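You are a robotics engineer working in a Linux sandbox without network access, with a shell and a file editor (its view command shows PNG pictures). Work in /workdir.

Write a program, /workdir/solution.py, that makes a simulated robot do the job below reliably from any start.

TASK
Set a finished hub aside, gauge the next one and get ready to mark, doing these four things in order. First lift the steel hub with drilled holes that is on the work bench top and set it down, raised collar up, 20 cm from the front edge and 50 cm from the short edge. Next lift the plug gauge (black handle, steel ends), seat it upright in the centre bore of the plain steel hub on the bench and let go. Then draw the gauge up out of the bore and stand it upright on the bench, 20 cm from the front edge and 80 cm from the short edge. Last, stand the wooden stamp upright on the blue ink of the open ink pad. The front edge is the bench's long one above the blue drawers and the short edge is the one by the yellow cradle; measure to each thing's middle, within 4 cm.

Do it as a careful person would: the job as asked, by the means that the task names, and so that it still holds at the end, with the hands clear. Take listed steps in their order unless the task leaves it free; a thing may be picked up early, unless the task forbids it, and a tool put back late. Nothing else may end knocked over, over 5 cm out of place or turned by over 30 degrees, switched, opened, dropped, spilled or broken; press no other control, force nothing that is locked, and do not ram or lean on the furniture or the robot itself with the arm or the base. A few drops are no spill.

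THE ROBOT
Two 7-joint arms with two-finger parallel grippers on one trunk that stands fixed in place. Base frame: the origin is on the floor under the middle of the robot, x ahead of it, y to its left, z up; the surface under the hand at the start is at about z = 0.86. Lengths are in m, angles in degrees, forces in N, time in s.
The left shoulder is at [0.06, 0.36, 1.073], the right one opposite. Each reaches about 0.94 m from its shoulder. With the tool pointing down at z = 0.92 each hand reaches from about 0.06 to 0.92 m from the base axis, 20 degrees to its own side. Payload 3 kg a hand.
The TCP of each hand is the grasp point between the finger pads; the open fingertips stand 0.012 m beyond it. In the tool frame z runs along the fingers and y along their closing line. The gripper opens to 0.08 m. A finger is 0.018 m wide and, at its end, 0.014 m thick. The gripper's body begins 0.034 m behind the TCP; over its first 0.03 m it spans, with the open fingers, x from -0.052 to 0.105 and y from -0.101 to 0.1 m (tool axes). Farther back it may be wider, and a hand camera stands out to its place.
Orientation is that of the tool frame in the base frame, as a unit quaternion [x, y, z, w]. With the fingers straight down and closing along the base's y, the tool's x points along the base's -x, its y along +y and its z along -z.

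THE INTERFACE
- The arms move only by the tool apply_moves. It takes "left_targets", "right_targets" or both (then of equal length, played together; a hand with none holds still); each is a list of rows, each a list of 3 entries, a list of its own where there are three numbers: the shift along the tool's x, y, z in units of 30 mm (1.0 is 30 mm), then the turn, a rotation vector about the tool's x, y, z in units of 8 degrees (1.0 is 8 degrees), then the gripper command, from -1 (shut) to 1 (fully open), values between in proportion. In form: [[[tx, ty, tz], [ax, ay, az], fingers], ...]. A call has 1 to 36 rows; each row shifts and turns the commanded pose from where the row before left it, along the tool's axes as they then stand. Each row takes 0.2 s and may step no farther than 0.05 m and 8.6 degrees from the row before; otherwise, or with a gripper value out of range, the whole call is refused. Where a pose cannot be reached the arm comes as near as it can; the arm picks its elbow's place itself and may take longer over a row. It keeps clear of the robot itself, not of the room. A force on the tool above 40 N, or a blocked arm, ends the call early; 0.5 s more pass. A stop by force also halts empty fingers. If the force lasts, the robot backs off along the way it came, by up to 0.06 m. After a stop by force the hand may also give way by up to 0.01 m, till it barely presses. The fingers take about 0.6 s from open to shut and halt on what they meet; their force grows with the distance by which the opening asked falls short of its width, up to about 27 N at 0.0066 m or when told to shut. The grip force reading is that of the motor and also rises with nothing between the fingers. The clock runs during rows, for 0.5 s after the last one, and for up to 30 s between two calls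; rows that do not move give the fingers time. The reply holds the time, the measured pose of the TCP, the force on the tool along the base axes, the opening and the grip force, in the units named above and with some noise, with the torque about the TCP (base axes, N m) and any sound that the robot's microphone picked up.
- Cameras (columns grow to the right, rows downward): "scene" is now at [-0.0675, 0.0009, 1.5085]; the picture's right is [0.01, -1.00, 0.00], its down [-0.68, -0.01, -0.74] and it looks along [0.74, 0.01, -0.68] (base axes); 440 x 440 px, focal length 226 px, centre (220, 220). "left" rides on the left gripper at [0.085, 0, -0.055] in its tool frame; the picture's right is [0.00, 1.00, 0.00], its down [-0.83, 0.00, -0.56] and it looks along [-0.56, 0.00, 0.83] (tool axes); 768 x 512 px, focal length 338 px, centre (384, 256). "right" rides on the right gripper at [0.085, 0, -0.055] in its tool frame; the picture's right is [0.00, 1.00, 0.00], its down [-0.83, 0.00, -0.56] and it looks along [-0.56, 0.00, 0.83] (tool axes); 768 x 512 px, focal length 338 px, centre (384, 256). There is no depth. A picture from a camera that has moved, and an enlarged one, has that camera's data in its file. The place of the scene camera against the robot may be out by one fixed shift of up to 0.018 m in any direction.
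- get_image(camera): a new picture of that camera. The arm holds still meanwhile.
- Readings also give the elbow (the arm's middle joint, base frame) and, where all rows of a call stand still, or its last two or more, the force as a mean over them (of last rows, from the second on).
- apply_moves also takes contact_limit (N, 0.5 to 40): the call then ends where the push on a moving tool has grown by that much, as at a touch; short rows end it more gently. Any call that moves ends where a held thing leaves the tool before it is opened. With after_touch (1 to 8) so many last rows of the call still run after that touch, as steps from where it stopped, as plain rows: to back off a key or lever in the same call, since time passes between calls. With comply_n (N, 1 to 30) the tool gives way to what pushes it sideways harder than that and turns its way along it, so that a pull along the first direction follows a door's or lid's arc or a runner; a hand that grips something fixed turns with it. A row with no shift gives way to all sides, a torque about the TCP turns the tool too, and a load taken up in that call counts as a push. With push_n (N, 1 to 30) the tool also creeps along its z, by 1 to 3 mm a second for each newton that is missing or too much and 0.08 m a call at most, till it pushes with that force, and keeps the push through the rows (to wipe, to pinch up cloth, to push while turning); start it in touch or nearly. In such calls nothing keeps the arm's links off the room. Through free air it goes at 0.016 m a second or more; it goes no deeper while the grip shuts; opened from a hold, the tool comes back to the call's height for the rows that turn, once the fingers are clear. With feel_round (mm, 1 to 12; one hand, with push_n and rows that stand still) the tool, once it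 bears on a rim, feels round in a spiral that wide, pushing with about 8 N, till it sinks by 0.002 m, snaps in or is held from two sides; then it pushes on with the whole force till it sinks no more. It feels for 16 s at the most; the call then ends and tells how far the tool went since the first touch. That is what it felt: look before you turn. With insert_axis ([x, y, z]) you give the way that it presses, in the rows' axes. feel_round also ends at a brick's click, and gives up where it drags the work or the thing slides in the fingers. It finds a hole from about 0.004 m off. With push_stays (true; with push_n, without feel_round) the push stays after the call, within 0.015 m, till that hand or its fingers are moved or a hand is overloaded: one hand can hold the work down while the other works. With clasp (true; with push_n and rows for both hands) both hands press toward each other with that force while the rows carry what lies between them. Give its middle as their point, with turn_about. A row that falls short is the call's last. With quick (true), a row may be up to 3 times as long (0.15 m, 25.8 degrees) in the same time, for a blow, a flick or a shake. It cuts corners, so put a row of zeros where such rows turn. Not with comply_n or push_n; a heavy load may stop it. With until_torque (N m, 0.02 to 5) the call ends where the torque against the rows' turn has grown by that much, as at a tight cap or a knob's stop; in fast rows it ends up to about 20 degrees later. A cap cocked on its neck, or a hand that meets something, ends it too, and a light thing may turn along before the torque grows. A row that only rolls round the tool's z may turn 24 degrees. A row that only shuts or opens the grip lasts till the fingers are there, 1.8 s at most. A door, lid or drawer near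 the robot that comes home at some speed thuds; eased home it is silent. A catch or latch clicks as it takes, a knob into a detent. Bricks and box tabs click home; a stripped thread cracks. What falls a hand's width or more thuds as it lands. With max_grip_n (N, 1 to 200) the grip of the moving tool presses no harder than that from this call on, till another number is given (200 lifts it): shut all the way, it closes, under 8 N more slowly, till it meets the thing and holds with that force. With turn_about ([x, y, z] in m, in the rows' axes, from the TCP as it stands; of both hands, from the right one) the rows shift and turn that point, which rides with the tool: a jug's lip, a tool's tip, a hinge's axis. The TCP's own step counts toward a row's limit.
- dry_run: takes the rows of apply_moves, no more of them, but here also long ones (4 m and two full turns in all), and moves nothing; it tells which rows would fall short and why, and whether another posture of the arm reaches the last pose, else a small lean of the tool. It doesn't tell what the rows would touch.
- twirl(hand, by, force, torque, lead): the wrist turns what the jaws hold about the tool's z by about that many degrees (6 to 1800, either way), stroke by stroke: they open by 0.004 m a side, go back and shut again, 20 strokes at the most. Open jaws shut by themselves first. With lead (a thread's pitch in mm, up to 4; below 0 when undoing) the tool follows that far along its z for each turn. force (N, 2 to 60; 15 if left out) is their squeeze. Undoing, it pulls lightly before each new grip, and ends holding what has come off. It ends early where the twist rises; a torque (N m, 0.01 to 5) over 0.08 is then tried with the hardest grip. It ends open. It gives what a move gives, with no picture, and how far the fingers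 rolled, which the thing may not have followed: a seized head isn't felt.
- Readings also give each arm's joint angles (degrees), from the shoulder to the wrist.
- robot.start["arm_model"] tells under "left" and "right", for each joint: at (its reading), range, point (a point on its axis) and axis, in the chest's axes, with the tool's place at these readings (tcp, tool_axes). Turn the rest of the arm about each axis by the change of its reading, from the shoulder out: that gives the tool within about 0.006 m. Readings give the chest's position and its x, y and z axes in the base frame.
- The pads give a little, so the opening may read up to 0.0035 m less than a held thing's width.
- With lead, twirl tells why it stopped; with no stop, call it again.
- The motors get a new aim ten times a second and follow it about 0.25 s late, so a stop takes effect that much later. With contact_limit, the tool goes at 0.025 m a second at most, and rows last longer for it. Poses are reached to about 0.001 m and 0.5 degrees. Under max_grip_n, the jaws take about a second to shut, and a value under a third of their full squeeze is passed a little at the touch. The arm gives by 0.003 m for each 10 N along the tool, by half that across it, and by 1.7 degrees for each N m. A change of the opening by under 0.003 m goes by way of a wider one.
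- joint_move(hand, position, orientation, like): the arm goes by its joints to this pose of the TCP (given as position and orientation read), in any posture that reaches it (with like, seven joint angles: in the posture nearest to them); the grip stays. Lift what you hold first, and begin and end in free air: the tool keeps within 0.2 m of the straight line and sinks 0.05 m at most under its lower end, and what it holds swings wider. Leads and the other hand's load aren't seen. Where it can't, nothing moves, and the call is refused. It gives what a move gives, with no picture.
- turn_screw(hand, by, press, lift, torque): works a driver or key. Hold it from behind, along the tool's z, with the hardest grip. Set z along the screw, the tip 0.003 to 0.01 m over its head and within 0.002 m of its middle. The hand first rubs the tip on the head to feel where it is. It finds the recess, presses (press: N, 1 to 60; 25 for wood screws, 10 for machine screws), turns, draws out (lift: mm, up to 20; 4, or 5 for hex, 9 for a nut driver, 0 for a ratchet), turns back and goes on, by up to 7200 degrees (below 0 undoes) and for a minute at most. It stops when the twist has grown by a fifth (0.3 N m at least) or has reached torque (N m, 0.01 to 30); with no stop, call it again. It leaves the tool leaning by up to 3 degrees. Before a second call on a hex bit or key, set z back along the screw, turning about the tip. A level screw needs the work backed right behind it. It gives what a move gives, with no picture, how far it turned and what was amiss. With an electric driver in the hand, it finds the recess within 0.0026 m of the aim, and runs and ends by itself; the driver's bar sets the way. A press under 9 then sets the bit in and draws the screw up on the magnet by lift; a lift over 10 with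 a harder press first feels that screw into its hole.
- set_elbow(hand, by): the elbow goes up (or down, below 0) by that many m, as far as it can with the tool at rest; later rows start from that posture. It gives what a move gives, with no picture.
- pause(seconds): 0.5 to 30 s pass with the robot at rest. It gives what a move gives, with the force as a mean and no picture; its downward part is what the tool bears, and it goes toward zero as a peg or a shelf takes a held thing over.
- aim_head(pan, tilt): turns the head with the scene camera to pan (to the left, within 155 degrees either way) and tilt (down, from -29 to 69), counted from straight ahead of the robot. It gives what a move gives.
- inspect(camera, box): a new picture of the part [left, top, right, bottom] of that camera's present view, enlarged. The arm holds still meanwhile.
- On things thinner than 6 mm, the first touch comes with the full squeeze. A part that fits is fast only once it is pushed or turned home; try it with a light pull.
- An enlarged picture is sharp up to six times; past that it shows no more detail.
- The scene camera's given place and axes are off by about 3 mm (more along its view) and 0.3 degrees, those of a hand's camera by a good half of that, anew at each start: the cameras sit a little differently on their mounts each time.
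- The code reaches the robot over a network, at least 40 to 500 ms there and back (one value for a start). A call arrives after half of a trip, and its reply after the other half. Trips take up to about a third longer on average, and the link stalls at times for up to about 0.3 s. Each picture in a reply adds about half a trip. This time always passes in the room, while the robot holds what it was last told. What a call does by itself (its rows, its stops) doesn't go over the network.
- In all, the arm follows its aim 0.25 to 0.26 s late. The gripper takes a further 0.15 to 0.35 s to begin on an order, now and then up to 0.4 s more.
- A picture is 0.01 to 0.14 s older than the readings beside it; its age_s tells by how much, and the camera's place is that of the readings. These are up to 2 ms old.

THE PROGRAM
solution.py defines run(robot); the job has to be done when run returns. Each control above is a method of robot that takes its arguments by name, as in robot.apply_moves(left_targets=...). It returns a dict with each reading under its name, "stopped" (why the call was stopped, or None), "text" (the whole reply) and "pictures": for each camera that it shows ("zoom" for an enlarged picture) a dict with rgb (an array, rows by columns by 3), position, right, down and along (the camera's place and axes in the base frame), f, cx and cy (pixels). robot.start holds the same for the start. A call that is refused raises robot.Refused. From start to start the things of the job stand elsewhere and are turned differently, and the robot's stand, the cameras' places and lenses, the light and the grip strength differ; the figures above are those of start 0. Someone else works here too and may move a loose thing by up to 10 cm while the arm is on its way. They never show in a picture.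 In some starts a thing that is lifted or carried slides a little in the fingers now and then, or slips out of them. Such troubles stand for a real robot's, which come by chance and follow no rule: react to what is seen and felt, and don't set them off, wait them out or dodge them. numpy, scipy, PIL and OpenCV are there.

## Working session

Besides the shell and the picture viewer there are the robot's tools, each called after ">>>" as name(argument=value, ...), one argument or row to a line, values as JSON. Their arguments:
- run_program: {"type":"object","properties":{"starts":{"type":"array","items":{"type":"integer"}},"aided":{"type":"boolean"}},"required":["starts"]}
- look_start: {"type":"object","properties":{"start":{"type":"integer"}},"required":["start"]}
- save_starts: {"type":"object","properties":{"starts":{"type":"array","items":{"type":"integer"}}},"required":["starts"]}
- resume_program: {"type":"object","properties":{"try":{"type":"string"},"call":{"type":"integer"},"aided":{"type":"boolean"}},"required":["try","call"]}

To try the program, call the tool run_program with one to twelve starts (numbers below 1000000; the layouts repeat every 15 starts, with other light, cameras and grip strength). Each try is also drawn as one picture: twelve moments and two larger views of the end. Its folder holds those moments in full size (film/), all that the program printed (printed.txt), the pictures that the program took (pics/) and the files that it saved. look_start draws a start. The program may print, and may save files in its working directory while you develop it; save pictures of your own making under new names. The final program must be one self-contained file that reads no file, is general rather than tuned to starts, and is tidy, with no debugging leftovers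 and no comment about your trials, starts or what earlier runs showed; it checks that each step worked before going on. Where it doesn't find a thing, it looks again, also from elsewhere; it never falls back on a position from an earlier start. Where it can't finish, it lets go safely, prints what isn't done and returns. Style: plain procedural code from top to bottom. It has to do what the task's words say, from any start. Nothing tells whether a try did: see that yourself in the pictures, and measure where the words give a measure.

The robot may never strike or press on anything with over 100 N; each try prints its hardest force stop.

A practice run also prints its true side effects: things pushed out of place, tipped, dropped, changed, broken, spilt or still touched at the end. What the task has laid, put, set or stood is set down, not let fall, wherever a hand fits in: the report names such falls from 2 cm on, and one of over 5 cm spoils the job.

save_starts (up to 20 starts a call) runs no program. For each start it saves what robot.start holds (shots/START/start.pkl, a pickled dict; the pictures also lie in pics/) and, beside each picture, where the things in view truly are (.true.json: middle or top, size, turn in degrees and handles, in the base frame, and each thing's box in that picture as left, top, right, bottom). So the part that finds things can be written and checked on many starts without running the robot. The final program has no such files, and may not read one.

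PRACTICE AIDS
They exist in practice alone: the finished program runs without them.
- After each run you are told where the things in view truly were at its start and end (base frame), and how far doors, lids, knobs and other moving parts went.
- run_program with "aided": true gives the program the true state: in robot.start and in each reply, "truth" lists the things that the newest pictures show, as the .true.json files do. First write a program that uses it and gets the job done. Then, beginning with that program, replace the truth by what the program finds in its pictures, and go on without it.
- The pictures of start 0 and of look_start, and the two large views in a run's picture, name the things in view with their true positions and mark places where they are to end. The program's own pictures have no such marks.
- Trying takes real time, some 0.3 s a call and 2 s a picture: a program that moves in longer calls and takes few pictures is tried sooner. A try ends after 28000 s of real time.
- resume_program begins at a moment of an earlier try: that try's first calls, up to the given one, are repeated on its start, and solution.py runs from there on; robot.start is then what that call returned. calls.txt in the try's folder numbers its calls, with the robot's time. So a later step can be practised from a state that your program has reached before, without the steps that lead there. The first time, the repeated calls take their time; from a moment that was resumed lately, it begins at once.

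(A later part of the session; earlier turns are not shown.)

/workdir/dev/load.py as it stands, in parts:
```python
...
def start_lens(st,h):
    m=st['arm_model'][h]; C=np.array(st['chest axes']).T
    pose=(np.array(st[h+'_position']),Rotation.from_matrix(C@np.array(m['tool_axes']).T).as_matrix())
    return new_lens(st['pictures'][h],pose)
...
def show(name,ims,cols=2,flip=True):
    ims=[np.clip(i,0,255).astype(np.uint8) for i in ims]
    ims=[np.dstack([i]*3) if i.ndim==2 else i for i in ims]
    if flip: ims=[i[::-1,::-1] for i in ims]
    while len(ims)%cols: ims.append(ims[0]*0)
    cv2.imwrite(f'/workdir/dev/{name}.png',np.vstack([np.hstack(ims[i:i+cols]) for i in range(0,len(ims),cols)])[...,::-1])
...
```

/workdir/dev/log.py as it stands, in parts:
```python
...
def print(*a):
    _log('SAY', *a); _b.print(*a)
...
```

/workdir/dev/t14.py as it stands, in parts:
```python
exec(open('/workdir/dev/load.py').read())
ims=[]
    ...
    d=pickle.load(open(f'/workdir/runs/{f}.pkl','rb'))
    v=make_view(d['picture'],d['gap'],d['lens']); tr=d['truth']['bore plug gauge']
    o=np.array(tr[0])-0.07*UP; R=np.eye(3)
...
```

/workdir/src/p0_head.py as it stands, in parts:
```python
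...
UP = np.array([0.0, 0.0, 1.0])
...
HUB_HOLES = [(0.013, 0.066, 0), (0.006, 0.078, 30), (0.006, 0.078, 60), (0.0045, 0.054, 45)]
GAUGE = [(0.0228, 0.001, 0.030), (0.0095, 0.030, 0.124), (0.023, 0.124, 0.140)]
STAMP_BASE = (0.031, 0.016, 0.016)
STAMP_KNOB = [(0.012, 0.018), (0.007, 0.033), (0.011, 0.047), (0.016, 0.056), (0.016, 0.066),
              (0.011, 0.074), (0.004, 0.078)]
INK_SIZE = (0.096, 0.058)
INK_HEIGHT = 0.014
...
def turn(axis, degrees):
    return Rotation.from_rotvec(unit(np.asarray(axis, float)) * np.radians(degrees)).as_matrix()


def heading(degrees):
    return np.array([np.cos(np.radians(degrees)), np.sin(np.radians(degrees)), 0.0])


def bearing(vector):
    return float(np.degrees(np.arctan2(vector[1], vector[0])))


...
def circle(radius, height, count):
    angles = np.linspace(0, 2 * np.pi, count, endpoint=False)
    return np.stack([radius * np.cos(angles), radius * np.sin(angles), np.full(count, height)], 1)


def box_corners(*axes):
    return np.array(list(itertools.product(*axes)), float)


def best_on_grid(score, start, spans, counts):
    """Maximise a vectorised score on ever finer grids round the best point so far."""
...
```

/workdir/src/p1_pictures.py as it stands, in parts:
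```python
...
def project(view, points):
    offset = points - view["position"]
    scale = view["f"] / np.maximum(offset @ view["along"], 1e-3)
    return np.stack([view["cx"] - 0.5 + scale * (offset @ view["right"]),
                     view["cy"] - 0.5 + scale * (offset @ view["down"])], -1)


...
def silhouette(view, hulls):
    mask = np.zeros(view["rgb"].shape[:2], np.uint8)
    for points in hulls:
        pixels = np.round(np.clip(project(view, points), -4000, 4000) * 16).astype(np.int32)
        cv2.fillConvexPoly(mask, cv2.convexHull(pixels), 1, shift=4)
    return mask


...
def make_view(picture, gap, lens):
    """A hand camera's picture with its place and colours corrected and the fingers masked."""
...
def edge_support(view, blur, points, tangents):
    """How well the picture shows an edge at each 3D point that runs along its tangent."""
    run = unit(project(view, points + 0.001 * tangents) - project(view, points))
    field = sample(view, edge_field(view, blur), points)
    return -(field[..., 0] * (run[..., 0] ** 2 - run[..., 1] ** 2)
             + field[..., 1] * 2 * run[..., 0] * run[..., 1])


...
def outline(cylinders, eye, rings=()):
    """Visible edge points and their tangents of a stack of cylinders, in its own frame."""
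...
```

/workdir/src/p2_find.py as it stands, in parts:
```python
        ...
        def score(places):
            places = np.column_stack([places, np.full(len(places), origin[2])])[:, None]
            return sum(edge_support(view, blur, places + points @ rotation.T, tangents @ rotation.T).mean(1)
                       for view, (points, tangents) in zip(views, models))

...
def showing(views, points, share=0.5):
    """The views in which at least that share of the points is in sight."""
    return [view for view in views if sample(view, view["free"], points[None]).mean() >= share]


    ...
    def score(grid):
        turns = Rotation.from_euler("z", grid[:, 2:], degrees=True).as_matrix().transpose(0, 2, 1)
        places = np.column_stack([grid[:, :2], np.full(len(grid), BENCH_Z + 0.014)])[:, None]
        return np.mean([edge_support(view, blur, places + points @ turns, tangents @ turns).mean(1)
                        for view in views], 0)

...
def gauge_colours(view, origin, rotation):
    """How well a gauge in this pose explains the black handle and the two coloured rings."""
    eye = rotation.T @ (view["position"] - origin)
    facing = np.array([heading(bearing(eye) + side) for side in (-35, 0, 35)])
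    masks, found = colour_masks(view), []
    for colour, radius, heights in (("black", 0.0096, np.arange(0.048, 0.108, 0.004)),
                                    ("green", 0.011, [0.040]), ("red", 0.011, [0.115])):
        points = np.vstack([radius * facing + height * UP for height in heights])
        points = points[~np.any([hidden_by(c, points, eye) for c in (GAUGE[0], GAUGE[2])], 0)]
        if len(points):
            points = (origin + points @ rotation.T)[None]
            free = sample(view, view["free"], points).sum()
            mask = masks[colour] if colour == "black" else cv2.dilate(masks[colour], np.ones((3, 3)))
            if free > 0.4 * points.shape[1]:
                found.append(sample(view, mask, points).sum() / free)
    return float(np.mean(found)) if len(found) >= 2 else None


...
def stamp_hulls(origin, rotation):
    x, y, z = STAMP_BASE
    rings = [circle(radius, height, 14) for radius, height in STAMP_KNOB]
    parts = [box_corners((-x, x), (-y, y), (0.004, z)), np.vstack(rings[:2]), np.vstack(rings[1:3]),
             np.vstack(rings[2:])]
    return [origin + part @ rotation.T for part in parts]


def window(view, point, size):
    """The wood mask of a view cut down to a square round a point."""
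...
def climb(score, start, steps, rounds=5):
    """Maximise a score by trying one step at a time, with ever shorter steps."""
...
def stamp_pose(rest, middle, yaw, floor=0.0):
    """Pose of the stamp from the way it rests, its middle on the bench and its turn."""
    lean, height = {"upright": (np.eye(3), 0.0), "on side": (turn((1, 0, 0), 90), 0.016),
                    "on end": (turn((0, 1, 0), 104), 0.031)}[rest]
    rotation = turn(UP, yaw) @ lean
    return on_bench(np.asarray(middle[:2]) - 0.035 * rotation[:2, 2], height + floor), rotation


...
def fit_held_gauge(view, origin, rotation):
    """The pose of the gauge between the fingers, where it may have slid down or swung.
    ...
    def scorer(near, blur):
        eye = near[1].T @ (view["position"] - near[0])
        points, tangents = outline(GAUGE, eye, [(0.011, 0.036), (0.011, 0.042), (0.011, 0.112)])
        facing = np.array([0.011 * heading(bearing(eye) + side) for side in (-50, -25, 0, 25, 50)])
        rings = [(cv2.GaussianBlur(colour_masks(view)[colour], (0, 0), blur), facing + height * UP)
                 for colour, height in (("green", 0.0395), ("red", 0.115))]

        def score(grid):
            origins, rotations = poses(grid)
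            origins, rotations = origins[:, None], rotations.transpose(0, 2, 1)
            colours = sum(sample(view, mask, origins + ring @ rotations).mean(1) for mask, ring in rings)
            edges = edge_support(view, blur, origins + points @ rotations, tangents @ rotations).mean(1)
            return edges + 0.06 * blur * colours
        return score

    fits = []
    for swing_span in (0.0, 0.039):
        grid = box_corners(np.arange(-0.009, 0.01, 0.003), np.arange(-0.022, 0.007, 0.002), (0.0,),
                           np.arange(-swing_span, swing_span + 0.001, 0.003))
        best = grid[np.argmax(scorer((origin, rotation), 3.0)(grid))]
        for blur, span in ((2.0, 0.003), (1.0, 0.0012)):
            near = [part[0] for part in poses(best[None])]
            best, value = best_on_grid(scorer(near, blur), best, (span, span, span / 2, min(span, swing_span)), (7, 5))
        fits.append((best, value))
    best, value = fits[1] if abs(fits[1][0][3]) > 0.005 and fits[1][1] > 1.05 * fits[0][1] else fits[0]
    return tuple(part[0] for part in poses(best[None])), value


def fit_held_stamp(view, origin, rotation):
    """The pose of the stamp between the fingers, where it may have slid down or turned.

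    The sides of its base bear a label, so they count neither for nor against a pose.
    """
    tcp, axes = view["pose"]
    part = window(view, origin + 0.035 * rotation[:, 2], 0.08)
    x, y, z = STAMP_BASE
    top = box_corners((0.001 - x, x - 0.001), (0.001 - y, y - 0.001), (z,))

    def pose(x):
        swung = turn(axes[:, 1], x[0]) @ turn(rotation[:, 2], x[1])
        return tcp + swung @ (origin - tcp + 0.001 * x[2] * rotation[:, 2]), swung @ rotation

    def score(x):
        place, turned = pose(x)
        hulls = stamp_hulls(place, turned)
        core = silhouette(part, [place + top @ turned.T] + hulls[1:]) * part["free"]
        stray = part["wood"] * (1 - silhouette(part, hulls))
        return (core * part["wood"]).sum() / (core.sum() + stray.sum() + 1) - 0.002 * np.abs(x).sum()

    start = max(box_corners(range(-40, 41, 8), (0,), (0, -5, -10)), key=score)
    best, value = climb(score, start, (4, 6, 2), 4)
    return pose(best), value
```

View /workdir/dev/t14.png

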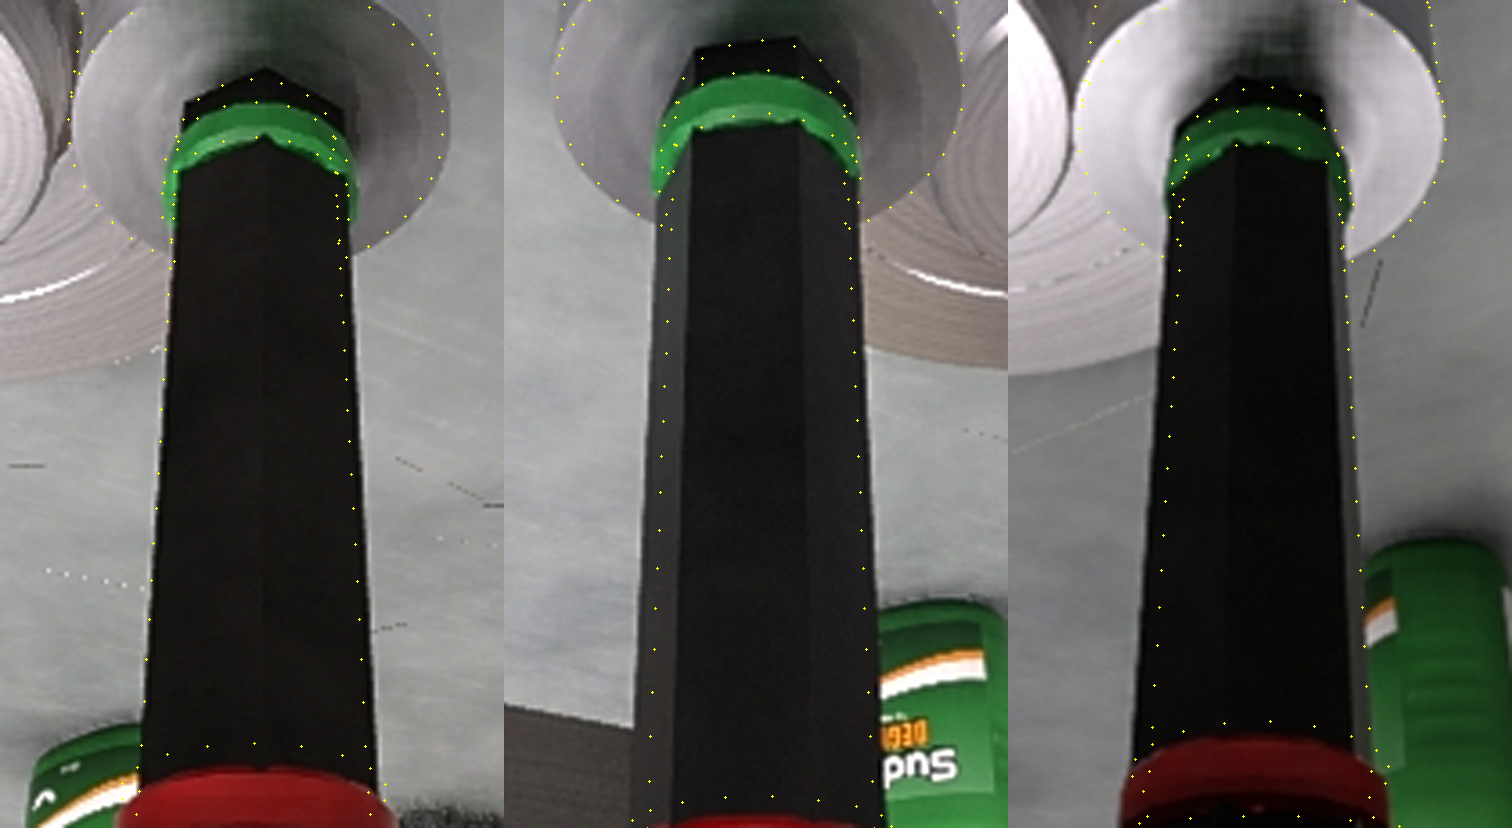

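```bash
cd /workdir && cat > dev/t15.py <<'EOF'
exec(open('/workdir/dev/load.py').read())
np.set_printoptions(precision=1)
ims=[];S=[]
files=[]
for f in sorted(glob.glob('/workdir/runs/02[2-6]_start*/v*.pkl')):
    d=pickle.load(open(f,'rb'))
    if d['held'] and d['held']['name']=='gauge' and d['truth']['bore plug gauge'][2]==0 and d['truth']['bore plug gauge'][0][2]>0.95: files.append(f)
print([f[14:] for f in files])
rs=np.arange(0.009,0.0135,0.00025); zs=np.arange(0.105,0.13,0.0005)
for f in files:
    d=pickle.load(open(f,'rb'))
    v=make_view(d['picture'],d['gap'],d['lens']); tr=d['truth']['bore plug gauge']
    o=np.array(tr[0])-0.07*UP
    eye=v['position']-o; ang=bearing(eye)+np.linspace(-70,70,29); ring=np.array([heading(a) for a in ang])
    M=np.array([[edge_support(v,1.0,(o+r*ring+z*UP)[None],np.cross(UP,ring)[None]).mean() for z in zs] for r in rs]); S.append(M)
    if len(ims)<3:
        pts,_=outline(GAUGE,eye,[(0.011, 0.036), (0.011, 0.042), (0.011, 0.112)])
        c=project(v,o+0.125*UP).astype(int); x0,y0=c[0]-120,max(c[1]-200,0)
        im=cv2.resize(np.clip(v['image'][y0:y0+300,x0:x0+240]*1.5,0,255),None,fx=2.2,fy=2.2,interpolation=cv2.INTER_CUBIC)
        for p in project(v,o+pts): cv2.circle(im,tuple(np.round((p-(x0,y0)+0.5)*2.2-0.5).astype(int)),1,(255,255,0),-1)
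        ims.append(cv2.resize(im,(528,660)))
    i,j=np.unravel_index(np.argmax(M[:,:22]),M[:,:22].shape); print(f[14:],rs[i]*1000,zs[j]*1000,round(M[i,j],2),'r=11:',zs[np.argmax(M[8,:24])]*1000)
show('t15',ims,3,False)
EOF
python3 dev/t15.py
```

```text
['026_start1/v14.pkl', '026_start1/v18.pkl', '026_start2/v42.pkl', '026_start2/v47.pkl', '026_start3/v14.pkl', '026_start3/v18.pkl', '026_start4/v14.pkl']
026_start1/v14.pkl 10.0 113.5 0.82 r=11: 114.0
026_start1/v18.pkl 10.0 113.0 0.79 r=11: 113.5
026_start2/v42.pkl 10.0 113.5 0.83 r=11: 114.0
026_start2/v47.pkl 10.75 113.0 0.79 r=11: 113.0
026_start3/v14.pkl 9.75 112.5 0.73 r=11: 113.5
026_start3/v18.pkl 10.75 112.5 0.76 r=11: 112.5
026_start4/v14.pkl 9.75 112.0 0.81 r=11: 113.0
```

View /workdir/dev/t15.png

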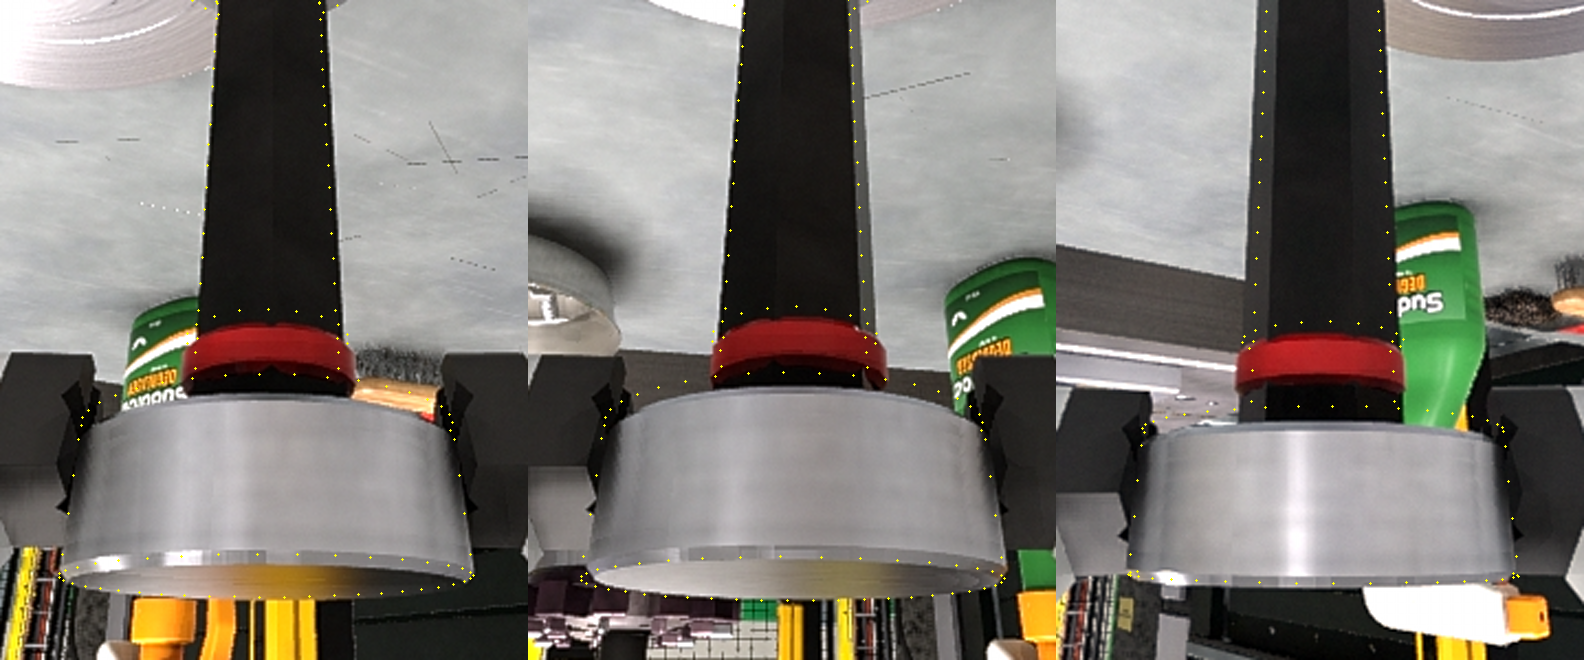

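```bash
cd /workdir && cat > dev/t16.py <<'EOF'
exec(open('/workdir/dev/load.py').read())
np.set_printoptions(precision=2)
V=[]
for f in ['026_start1/v14.pkl', '026_start1/v18.pkl', '026_start2/v42.pkl', '026_start2/v47.pkl', '026_start3/v14.pkl', '026_start3/v18.pkl', '026_start4/v14.pkl']:
    d=pickle.load(open('/workdir/runs/'+f,'rb'))
    v=make_view(d['picture'],d['gap'],d['lens']); V.append([v,np.array(d['truth']['bore plug gauge'][0])-0.07*UP])
# rings: name, r, z, half angle
rings={'plugtop':[0.0228,0.030,150],'plugbot':[0.0228,0.001,65],'green0':[0.011,0.036,70],'green1':[0.011,0.042,70],'red0':[0.011,0.1135,70],'red1':[0.011,0.119,70],'disc0':[0.023,0.126,60],'disc1':[0.023,0.139,60],'discback':[0.022,0.140,-50]}
def sup(v,o,r,z,half):
    b=bearing(v['position']-o)+(180 if half<0 else 0); ring=np.array([heading(b+a) for a in np.linspace(-half,half,31)])
    o=np.atleast_2d(o) if o.ndim==1 else o
    return ring
def sc(v,o0,O,r,z,half):
    b=bearing(v['position']-o0)+(180 if half<0 else 0); ring=np.array([heading(b+a) for a in np.linspace(-half,half,31)])
    return edge_support(v,1.0,O[:,None]+r*ring+z*UP,np.cross(UP,ring)).mean(1)
def flank(v,o0,O,r,z0,z1):
    e=v['position']-o0; t=0
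    for s in (1,-1):
        p=r*heading(bearing(e)+s*np.degrees(np.arccos(r/np.hypot(*e[:2]))))+np.linspace(z0,z1,10)[:,None]*UP
        t=t+edge_support(v,1.0,O[:,None]+p,UP).mean(1)
    return t/2
true=[o.copy() for v,o in V]
for it in range(3):
    for e,t in zip(V,true):
        v,o=e
        e[1],val=best_on_grid(lambda O:sum(sc(v,o,O,*q) for q in rings.values())+flank(v,o,O,0.023,0.129,0.138)+flank(v,o,O,0.0228,0.003,0.028),o,[0.0015]*3,(9,7))
        if it==2: print((e[1]-t)*1000,val)
    for k,q in rings.items():
        best=max(((np.mean([sc(v,o,o[None],q[0]+dr,q[1]+dz,q[2])[0] for v,o in V]),dr,dz) for dr in np.arange(-.0008,.00081,.0002) for dz in np.arange(-.002,.0021,.00025)))
        q[0]+=best[1];q[1]+=best[2]
        if it==2: print(k,np.array(q[:2])*1000,round(best[0],2))
EOF
python3 dev/t16.py
```

```text
[-0.22  0.53  0.38] 5.988994556719869
[-0.16  1.12 -0.16] 6.0990131177214595
[0.59 0.   0.22] 5.668230099845613
[ 0.16  0.38 -0.53] 5.893890553977872
[ 0.06 -0.59 -0.38] 5.727037896472326
[-0.53  0.38 -0.69] 5.5537523314194885
[-0.16  0.37 -0.75] 5.871108693506068
plugtop [23. 29.] 0.44
plugbot [22.8  1.5] 0.48
green0 [10.8  35.25] 0.84
green1 [ 9.8  41.25] 0.76
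red0 [ 10.4  113.25] 0.79
red1 [ 10.4  117.75] 0.67
disc0 [ 20.8  124.75] 0.51
disc1 [ 21.4  140.25] 0.44
discback [ 23.2 140. ] 0.47
```

```bash
cd /workdir && sed -i "s/^rings=.*/rings={'plugtop':[0.023,0.029,150],'plugbot':[0.023,0.001,65],'green0':[0.0107,0.0355,70],'green1':[0.0107,0.0415,70],'red0':[0.0107,0.1135,70],'red1':[0.0107,0.1185,70],'disc0':[0.023,0.126,60],'disc1':[0.023,0.139,60]}/; s/for dr in np.arange(-.0008,.00081,.0002)/for dr in [0]/" dev/t16.py && python3 dev/t16.py
```

```text
[ 0.38  0.75 -0.22] 5.357880618024294
[ 0.75  1.34 -0.91] 5.327066137553316
[ 1.28  0.37 -0.53] 5.419850333422636
[ 0.84  0.59 -1.28] 5.2564814499744745
[ 0.75 -1.13 -1.13] 4.96674714053159
[ 0.    0.   -1.28] 4.829612044723959
[ 0.63  1.06 -1.59] 5.152912203303052
plugtop [23.   28.75] 0.43
plugbot [23.    1.25] 0.48
green0 [10.7 35. ] 0.84
green1 [10.7 42.5] 0.72
red0 [ 10.7  113.75] 0.79
red1 [ 10.7  118.25] 0.67
disc0 [ 23. 126.] 0.45
disc1 [ 23. 141.] 0.4
```

```bash
cd /workdir && python3 - <<'EOF'
p='src/p0_head.py'; s=open(p).read()
s=s.replace("GAUGE = [(0.0228, 0.001, 0.030), (0.0095, 0.030, 0.124), (0.023, 0.124, 0.140)]","GAUGE = [(0.0229, 0.0012, 0.029), (0.010, 0.030, 0.125), (0.0229, 0.126, 0.140)]\nGAUGE_BANDS = [(0.0107, 0.0353), (0.010, 0.0413), (0.0105, 0.1133), (0.0105, 0.118)]")
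open(p,'w').write(s)
p='src/p2_find.py'; s=open(p).read()
s=s.replace("""        points, tangents = outline(GAUGE, eye, [(0.011, 0.036), (0.011, 0.042), (0.011, 0.112)])
""","""        points, tangents = outline(GAUGE, eye, GAUGE_BANDS)
        round_parts = (np.abs(tangents[:, 2]) < 0.5) | (np.hypot(*points[:, :2].T) > 0.02) | (blur > 2)
        points, tangents = points[round_parts], tangents[round_parts]
""")
s=s.replace('(("green", 0.0395), ("red", 0.115))','(("green", 0.0385), ("red", 0.1157))').replace('("green", 0.011, [0.040]), ("red", 0.011, [0.115])','("green", 0.011, [0.039]), ("red", 0.011, [0.1157])')
open(p,'w').write(s)
EOF
cat > dev/t13.py <<'EOF'
exec(open('/workdir/dev/load.py').read())
np.set_printoptions(precision=1)
for f in ['026_start1/v14.pkl', '026_start1/v18.pkl', '026_start2/v42.pkl', '026_start2/v47.pkl', '026_start3/v14.pkl', '026_start3/v18.pkl', '026_start4/v14.pkl']:
    d=pickle.load(open(f'/workdir/runs/{f}','rb'))
    v=make_view(d['picture'],d['gap'],d['lens']); tr=d['truth']['bore plug gauge']
    o=np.array(tr[0])-0.07*UP; R=np.eye(3); tcp,ax=v['pose']
    print(f)
    for tilt,sl in ((0,0),(1.5,0),(3,0),(-3,0),(5,8),(-10,4)):
        S=turn(ax[:,1],tilt); t0=time.time()
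        (o2,R2),val=fit_held_gauge(v,tcp+S@(o-tcp+0.001*sl*R[:,2]),S@R)
        print('    ',(tilt,sl),round(val,2),'plug err',(o2-o)*1000,'tilt',np.degrees(Rotation.from_matrix(R2@R.T).as_rotvec())@ax[:,1]//0.1/10, round(time.time()-t0,1))
EOF
python3 dev/t13.py
```

```text
026_start1/v14.pkl
     (0, 0) 0.56 plug err [-0.3  0.5  0.4] tilt 0.0 1.8
     (1.5, 0) 0.49 plug err [ 0.1  0.6 -1.3] tilt 1.5 0.7
     (3, 0) 0.56 plug err [-0.3  0.3  0.3] tilt 0.3 0.8
     (-3, 0) 0.56 plug err [-0.3  0.3  0.3] tilt 0.4 0.9
     (5, 8) 0.52 plug err [-0.6  0.5  1.9] tilt -1.6 0.8
     (-10, 4) 0.56 plug err [-0.3  0.3  0.4] tilt 0.3 0.7
026_start1/v18.pkl
     (0, 0) 0.56 plug err [-0.2  1.2 -0. ] tilt 0.0 1.2
     (1.5, 0) 0.48 plug err [ 0.4  1.3 -2. ] tilt 1.4 0.8
     (3, 0) 0.56 plug err [-0.3  1.2  0. ] tilt 0.0 0.7
     (-3, 0) 0.56 plug err [-0.3  1.2 -0. ] tilt 0.0 1.0
     (5, 8) 0.56 plug err [-0.4  1.2  0. ] tilt 0.1 0.8
     (-10, 4) 0.56 plug err [-0.1  1.2 -0.2] tilt 0.1 0.9
026_start2/v42.pkl
     (0, 0) 0.53 plug err [ 0.5 -0.1  0.2] tilt 0.0 0.9
     (1.5, 0) 0.5 plug err [ 0.7 -0.  -0.8] tilt 1.4 0.5
     (3, 0) 0.54 plug err [ 0.7 -0.   0.7] tilt -0.8 0.5
     (-3, 0) 0.54 plug err [ 0.6 -0.1  0.6] tilt -0.4 0.5
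     (5, 8) 0.54 plug err [0.7 0.  0.5] tilt -0.4 0.6
     (-10, 4) 0.55 plug err [ 0.6 -0.   0.6] tilt -0.6 0.5
026_start2/v47.pkl
     (0, 0) 0.53 plug err [-0.4  0.3 -0.2] tilt 0.0 0.7
     (1.5, 0) 0.48 plug err [ 0.6  0.7 -2.6] tilt 1.4 0.6
     (3, 0) 0.53 plug err [-0.1  0.3 -0.3] tilt 0.0 0.7
     (-3, 0) 0.53 plug err [-0.2  0.3 -0.1] tilt -0.1 0.6
     (5, 8) 0.53 plug err [-0.   0.4 -0.2] tilt -0.2 0.5
     (-10, 4) 0.53 plug err [-0.1  0.5 -0.1] tilt -0.3 0.5
026_start3/v14.pkl
     (0, 0) 0.52 plug err [-0.5 -0.4 -0. ] tilt 0.0 1.0
     (1.5, 0) 0.44 plug err [ 0.5 -1.  -2.4] tilt 1.5 0.6
     (3, 0) 0.52 plug err [ 0.3 -0.7 -0.3] tilt -0.8 0.7
     (-3, 0) 0.53 plug err [ 0.3 -0.7 -0.3] tilt -0.7 0.6
     (5, 8) 0.53 plug err [ 0.3 -0.7 -0.1] tilt -0.9 0.6
     (-10, 4) 0.53 plug err [ 0.3 -0.7 -0.1] tilt -0.9 0.5
026_start3/v18.pkl
     (0, 0) 0.5 plug err [-0.4  0.1 -1. ] tilt 0.0 0.8
     (1.5, 0) 0.45 plug err [-0.3 -0.1 -2.7] tilt 1.4 0.9
     (3, 0) 0.51 plug err [-0.2  0.  -1. ] tilt -0.4 0.6
     (-3, 0) 0.51 plug err [-0.2  0.  -1. ] tilt -0.4 0.6
     (5, 8) 0.51 plug err [-0.1 -0.  -1. ] tilt -0.4 0.7
     (-10, 4) 0.51 plug err [-0.1 -0.1 -0.9] tilt -0.6 0.8
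026_start4/v14.pkl
     (0, 0) 0.52 plug err [-0.1  0.2 -0.5] tilt 0.0 0.9
     (1.5, 0) 0.45 plug err [ 0.3  0.8 -2.7] tilt 1.5 0.6
     (3, 0) 0.52 plug err [ 0.   0.3 -0.7] tilt 0.0 0.8
     (-3, 0) 0.52 plug err [-0.1  0.3 -0.5] tilt -0.2 0.7
     (5, 8) 0.52 plug err [-0.1  0.3 -0.5] tilt -0.3 0.6
     (-10, 4) 0.52 plug err [-0.   0.2 -0.5] tilt -0.2 0.6
```

```bash
cd /workdir && python3 - <<'EOF'
p='src/p2_find.py'; s=open(p).read()
s=s.replace("for blur, span in ((2.0, 0.003), (1.0, 0.0012)):","for blur, span in ((2.0, 0.003), (1.0, 0.002), (1.0, 0.001)):")
s=s.replace("best, value = fits[1] if abs(fits[1][0][3]) > 0.005 and fits[1][1] > 1.05 * fits[0][1] else fits[0]","best, value = fits[1] if fits[1][1] > 1.05 * fits[0][1] else fits[0]")
open(p,'w').write(s)
EOF
cat > dev/t17.py <<'EOF'
exec(open('/workdir/dev/load.py').read())
np.set_printoptions(precision=1)
D=[]
for f in sorted(glob.glob('/workdir/runs/026_start*/v*.pkl')):
    d=pickle.load(open(f,'rb')); tr=d['truth']['rubber stamp']
    v=make_view(d['picture'],d['gap'],d['lens']); R=turn(UP,tr[1]); o=np.array(tr[0])-0.039*UP
    if np.linalg.norm(o-v['position'])<0.26 and showing([v],o+circle(0.035,0.01,8),0.9): D.append((f[14:],v,o,R))
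print([d[0] for d in D])
ims=[]
for f,v,o,R in D[:12]:
    c=project(v,o+0.03*UP).astype(int); h=int(0.06*v['f']/np.linalg.norm(o+0.03*UP-v['position'])); x0,y0=max(c[0]-h,0),max(c[1]-h,0); k=380/(2*h)
    im=np.zeros((2*h,2*h,3),np.float32); part=v['image'][y0:y0+2*h,x0:x0+2*h]; im[:part.shape[0],:part.shape[1]]=part
    im=cv2.resize(np.clip(im*1.3,0,255),(380,380),interpolation=cv2.INTER_CUBIC)
    x,y,z=STAMP_BASE
    for zz,col in ((0,(255,0,0)),(0.004,(0,255,0)),(z,(0,255,255))):
        P=o+np.array([(x,y,zz),(x,-y,zz),(-x,-y,zz),(-x,y,zz)])@R.T
        cv2.polylines(im,[np.round((project(v,P)-(x0,y0)+0.5)*k).astype(np.int32)],True,col,1)
    ims.append(im)
show('t17',ims,4,False)
EOF
python3 dev/t17.py
```

```text
['026_start1/v21.pkl', '026_start1/v22.pkl', '026_start1/v23.pkl', '026_start1/v24.pkl', '026_start2/v49.pkl', '026_start2/v50.pkl', '026_start2/v51.pkl', '026_start2/v52.pkl', '026_start3/v21.pkl', '026_start3/v22.pkl', '026_start3/v23.pkl', '026_start3/v24.pkl']
```

View /workdir/dev/t17.png

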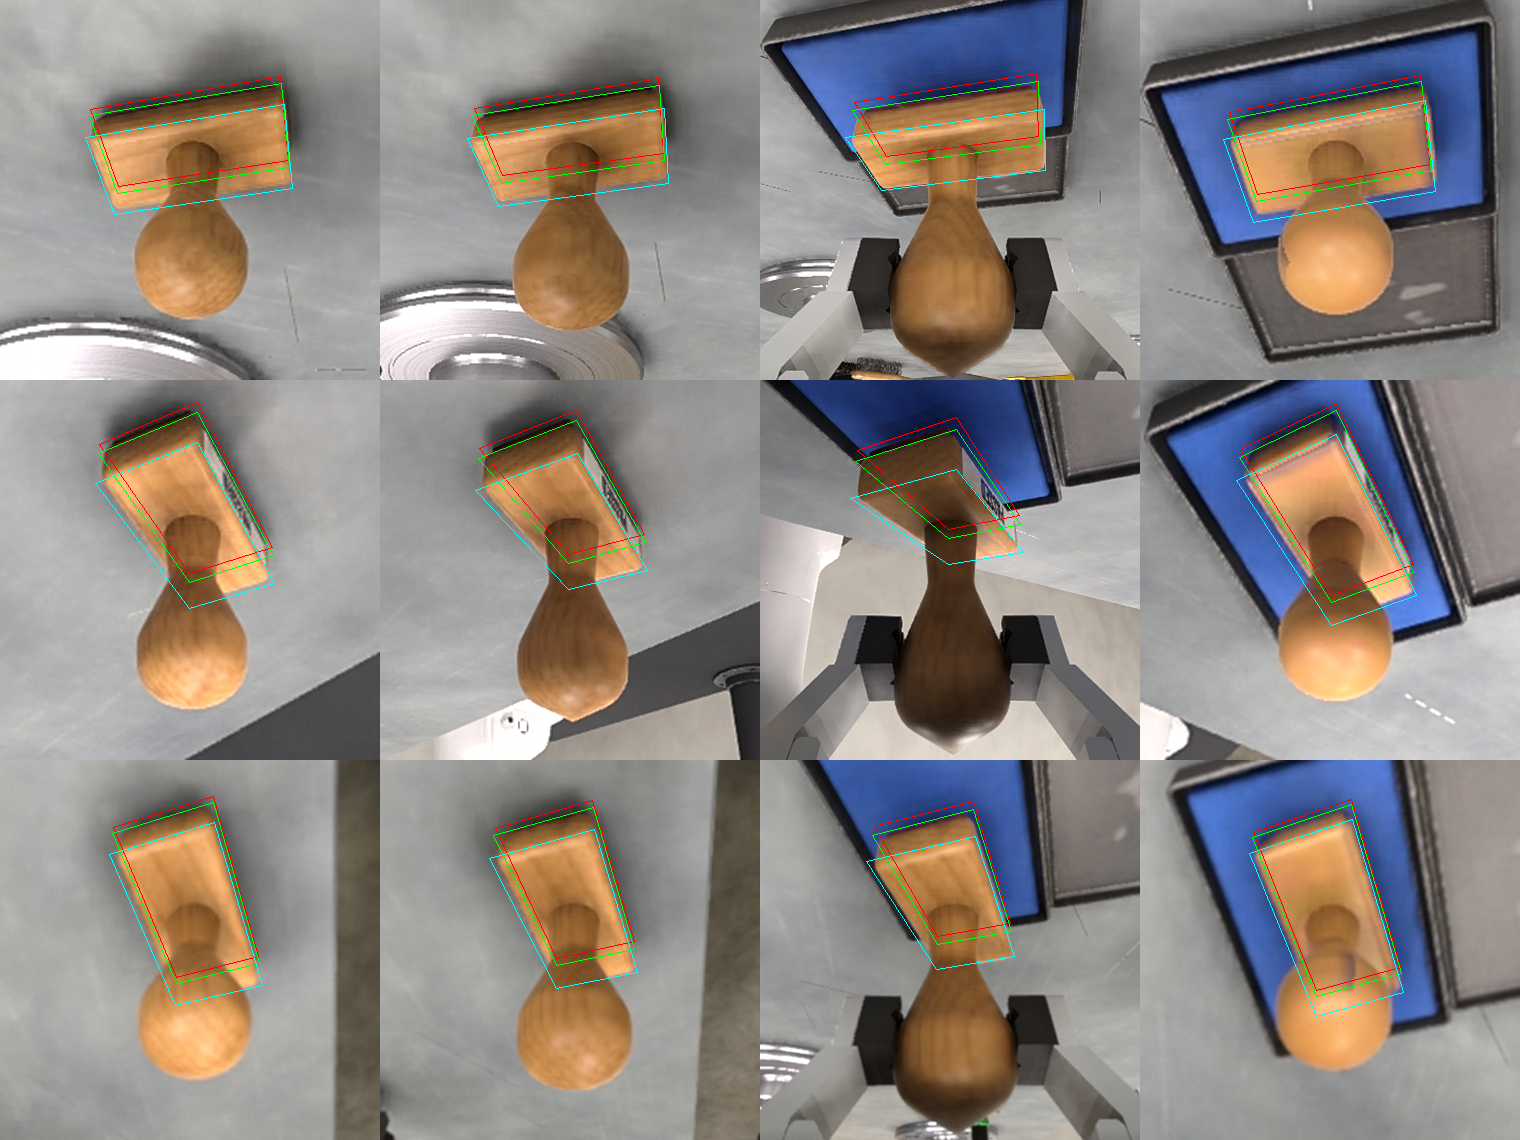

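```bash
cd /workdir && cat > dev/t18.py <<'EOF'
exec(open('/workdir/dev/t17.py').read().split("print([d[0]")[0])
D=[d for d in D if 'start2' not in d[0] and 'v24' not in d[0]]
W=[window(v,o+0.035*UP,0.08) for f,v,o,R in D]
def sc(p):
    global STAMP_BASE,STAMP_KNOB
    x,y,z0,z1=p[:4]; K=np.array(p[4:]).reshape(-1,2); t=0
    rings=[circle(r,h,14) for r,h in K]
    parts=[box_corners((-x,x),(-y,y),(z0,z1)),np.vstack(rings[:2]),np.vstack(rings[1:3]),np.vstack(rings[2:])]
    for (f,v,o,R),w in zip(D,W):
        dr=silhouette(w,[o+q@R.T for q in parts])*w['free']; t+=(dr*w['wood']).sum()/np.maximum(dr,w['wood']).sum()
    return t/len(D)
p0=[0.031,0.016,0.004,0.016]+list(np.ravel(STAMP_KNOB)); print(sc(p0))
p,v=climb(sc,p0,[0.002]*len(p0),3); print(p*1000,v)
EOF
python3 dev/t18.py
```

```text
0.90261227
[30.5 14.5  5.  16.   9.  20.   7.  37.  11.  45.  16.  58.  14.5 69.   9.  74.   1.5 76.5] 0.95121187
```

```bash
cd /workdir && python3 - <<'EOF'
p='src/p0_head.py'; s=open(p).read()
i=s.index('STAMP_BASE =');j=s.index('INK_SIZE')
s=s[:i]+'''STAMP_BASE = (0.0305, 0.014, 0.017)
STAMP_KNOB = [(0.008, 0.018), (0.007, 0.036), (0.011, 0.046), (0.016, 0.058), (0.015, 0.067),
              (0.009, 0.074), (0.002, 0.077)]
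'''+s[j:]
open(p,'w').write(s)
p='src/p2_find.py'; s=open(p).read()
s=s.replace("(-y, y), (0.004, z))","(-y, y), (0.005, z))").replace('"on side": (turn((1, 0, 0), 90), 0.016)','"on side": (turn((1, 0, 0), 90), 0.015)')
open(p,'w').write(s)
EOF
cat > dev/t19.py <<'EOF'
exec(open('/workdir/dev/load.py').read())
np.set_printoptions(precision=1)
for f in ['026_start1/v23','026_start2/v51','026_start3/v23']:
    d=pickle.load(open(f'/workdir/runs/{f}.pkl','rb'))
    v=make_view(d['picture'],d['gap'],d['lens']); tr=d['truth']['rubber stamp']
    R=turn(UP,tr[1]); o=np.array(tr[0])-0.039*UP; tcp,ax=v['pose']
    for tilt,spin,sl in ((0,0,0),(10,0,0),(-20,0,5),(0,20,0),(0,0,8),(15,-15,4)):
        S=turn(ax[:,1],tilt)@turn(R[:,2],spin)
        (o2,R2),val=fit_held_stamp(v,tcp+S@(o-tcp+0.001*sl*R[:,2]),S@R)
        print(f,(tilt,spin,sl),round(val,2),'err',(o2-o)*1000,np.degrees(Rotation.from_matrix(R2@R.T).as_rotvec()))
EOF
python3 dev/t19.py
```

```text
026_start1/v23 (0, 0, 0) 0.94 err [0. 0. 0.] [0. 0. 0.]
026_start1/v23 (10, 0, 0) 0.92 err [-0.3 -0.4  0.3] [-0.4  0.3  0. ]
026_start1/v23 (-20, 0, 5) 0.89 err [0. 0. 0.] [ 0. -0.  0.]
026_start1/v23 (0, 20, 0) 0.9 err [ 0. -0.  0.] [0.  0.  0.5]
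026_start1/v23 (0, 0, 8) 0.93 err [0. 0. 0.] [0. 0. 0.]
026_start1/v23 (15, -15, 4) 0.88 err [-2.1 -3.   0.2] [ -3.1   1.6 -12. ]
026_start2/v51 (0, 0, 0) 0.83 err [-5.6 -4.3 -5.6] [-3.8  5.3  3. ]
026_start2/v51 (10, 0, 0) 0.81 err [-5.6 -4.3 -5.6] [-3.8  5.3  3. ]
026_start2/v51 (-20, 0, 5) 0.81 err [-8.9 -6.8 -6.8] [-5.7  8.2  6. ]
026_start2/v51 (0, 20, 0) 0.83 err [-7.1 -5.5 -6.6] [-4.1  6.9 14. ]
026_start2/v51 (0, 0, 8) 0.81 err [-2.5 -1.9 -3.4] [-1.8  2.4  3. ]
026_start2/v51 (15, -15, 4) 0.75 err [-2.5 -1.9 -3.4] [-1.8  2.4  3. ]
026_start3/v23 (0, 0, 0) 0.92 err [ 0.   0.  -0.5] [0.  0.  0.7]
026_start3/v23 (10, 0, 0) 0.9 err [ 0.3 -2.   0.1] [-2.  -0.3 -0. ]
026_start3/v23 (-20, 0, 5) 0.87 err [-0.2  1.5 -0.7] [1.5 0.2 0. ]
026_start3/v23 (0, 20, 0) 0.88 err [ 0.   0.  -0.5] [0. 0. 2.]
026_start3/v23 (0, 0, 8) 0.9 err [ 0.   0.  -0.5] [0.  0.  0.7]
026_start3/v23 (15, -15, 4) 0.85 err [ 0.3 -2.   0.1] [-2.  -0.3 -0. ]
```

```bash
cd /workdir && python3 - <<'EOF'
p='src/p2_find.py'; s=open(p).read()
s=s.replace("top = box_corners((0.001 - x, x - 0.001), (0.001 - y, y - 0.001), (z,))","top = box_corners((0.001 - x, x - 0.001), (0.003 - y, y - 0.003), (z,))")
s=s.replace("""    best, value = climb(score, start, (4, 6, 2), 4)
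    return pose(best), value""","""    best, value = climb(score, start, (4, 6, 2), 4)
    print('   gain',round(value-score(np.zeros(3)),3),end=' ')
    return pose(best if value > score(np.zeros(3)) + 0.06 else np.zeros(3)), value""")
open(p,'w').write(s)
EOF
python3 dev/t19.py; sed -i "/print('   gain'/d" src/p2_find.py
```

```text
   gain 0.0 026_start1/v23 (0, 0, 0) 0.94 err [0. 0. 0.] [0. 0. 0.]
   gain 0.053 026_start1/v23 (10, 0, 0) 0.92 err [-5.5 -8.6  1. ] [-8.4  5.4  0. ]
   gain 0.389 026_start1/v23 (-20, 0, 5) 0.89 err [0. 0. 0.] [ 0. -0.  0.]
   gain 0.041 026_start1/v23 (0, 20, 0) 0.9 err [0.3 0.  0. ] [ 0.  0. 20.]
   gain 0.293 026_start1/v23 (0, 0, 8) 0.92 err [0. 0. 0.] [0. 0. 0.]
   gain 0.077 026_start1/v23 (15, -15, 4) 0.88 err [-0.9 -1.3  0. ] [-1.3  0.8 -3.7]
   gain 0.044 026_start2/v51 (0, 0, 0) 0.82 err [0. 0. 0.] [0. 0. 0.]
   gain 0.046 026_start2/v51 (10, 0, 0) 0.8 err [7.8 6.  0.9] [ 6.1 -7.9 -0. ]
   gain 0.338 026_start2/v51 (-20, 0, 5) 0.8 err [-8.9 -6.8 -6.5] [-5.8  8.1  3.8]
   gain 0.111 026_start2/v51 (0, 20, 0) 0.83 err [-7.2 -5.5 -6.9] [-3.8  7.1 17.8]
   gain 0.336 026_start2/v51 (0, 0, 8) 0.8 err [-2.5 -1.9 -3.4] [-1.8  2.4  0.8]
   gain 0.151 026_start2/v51 (15, -15, 4) 0.75 err [-2.5 -1.9 -3.4] [-1.8  2.4  0.8]
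   gain 0.003 026_start3/v23 (0, 0, 0) 0.92 err [0. 0. 0.] [0. 0. 0.]
   gain 0.014 026_start3/v23 (10, 0, 0) 0.89 err [  1.4 -10.1   1. ] [-9.9 -1.4 -0. ]
   gain 0.247 026_start3/v23 (-20, 0, 5) 0.87 err [-0.2  1.5 -0.7] [1.5 0.2 0. ]
   gain 0.04 026_start3/v23 (0, 20, 0) 0.88 err [0.1 0.4 0. ] [ 0.  0. 20.]
   gain 0.255 026_start3/v23 (0, 0, 8) 0.9 err [ 0.   0.  -0.5] [0.  0.  0.7]
   gain 0.078 026_start3/v23 (15, -15, 4) 0.84 err [ 0.3 -2.   0.1] [-2.  -0.3 -0. ]
```

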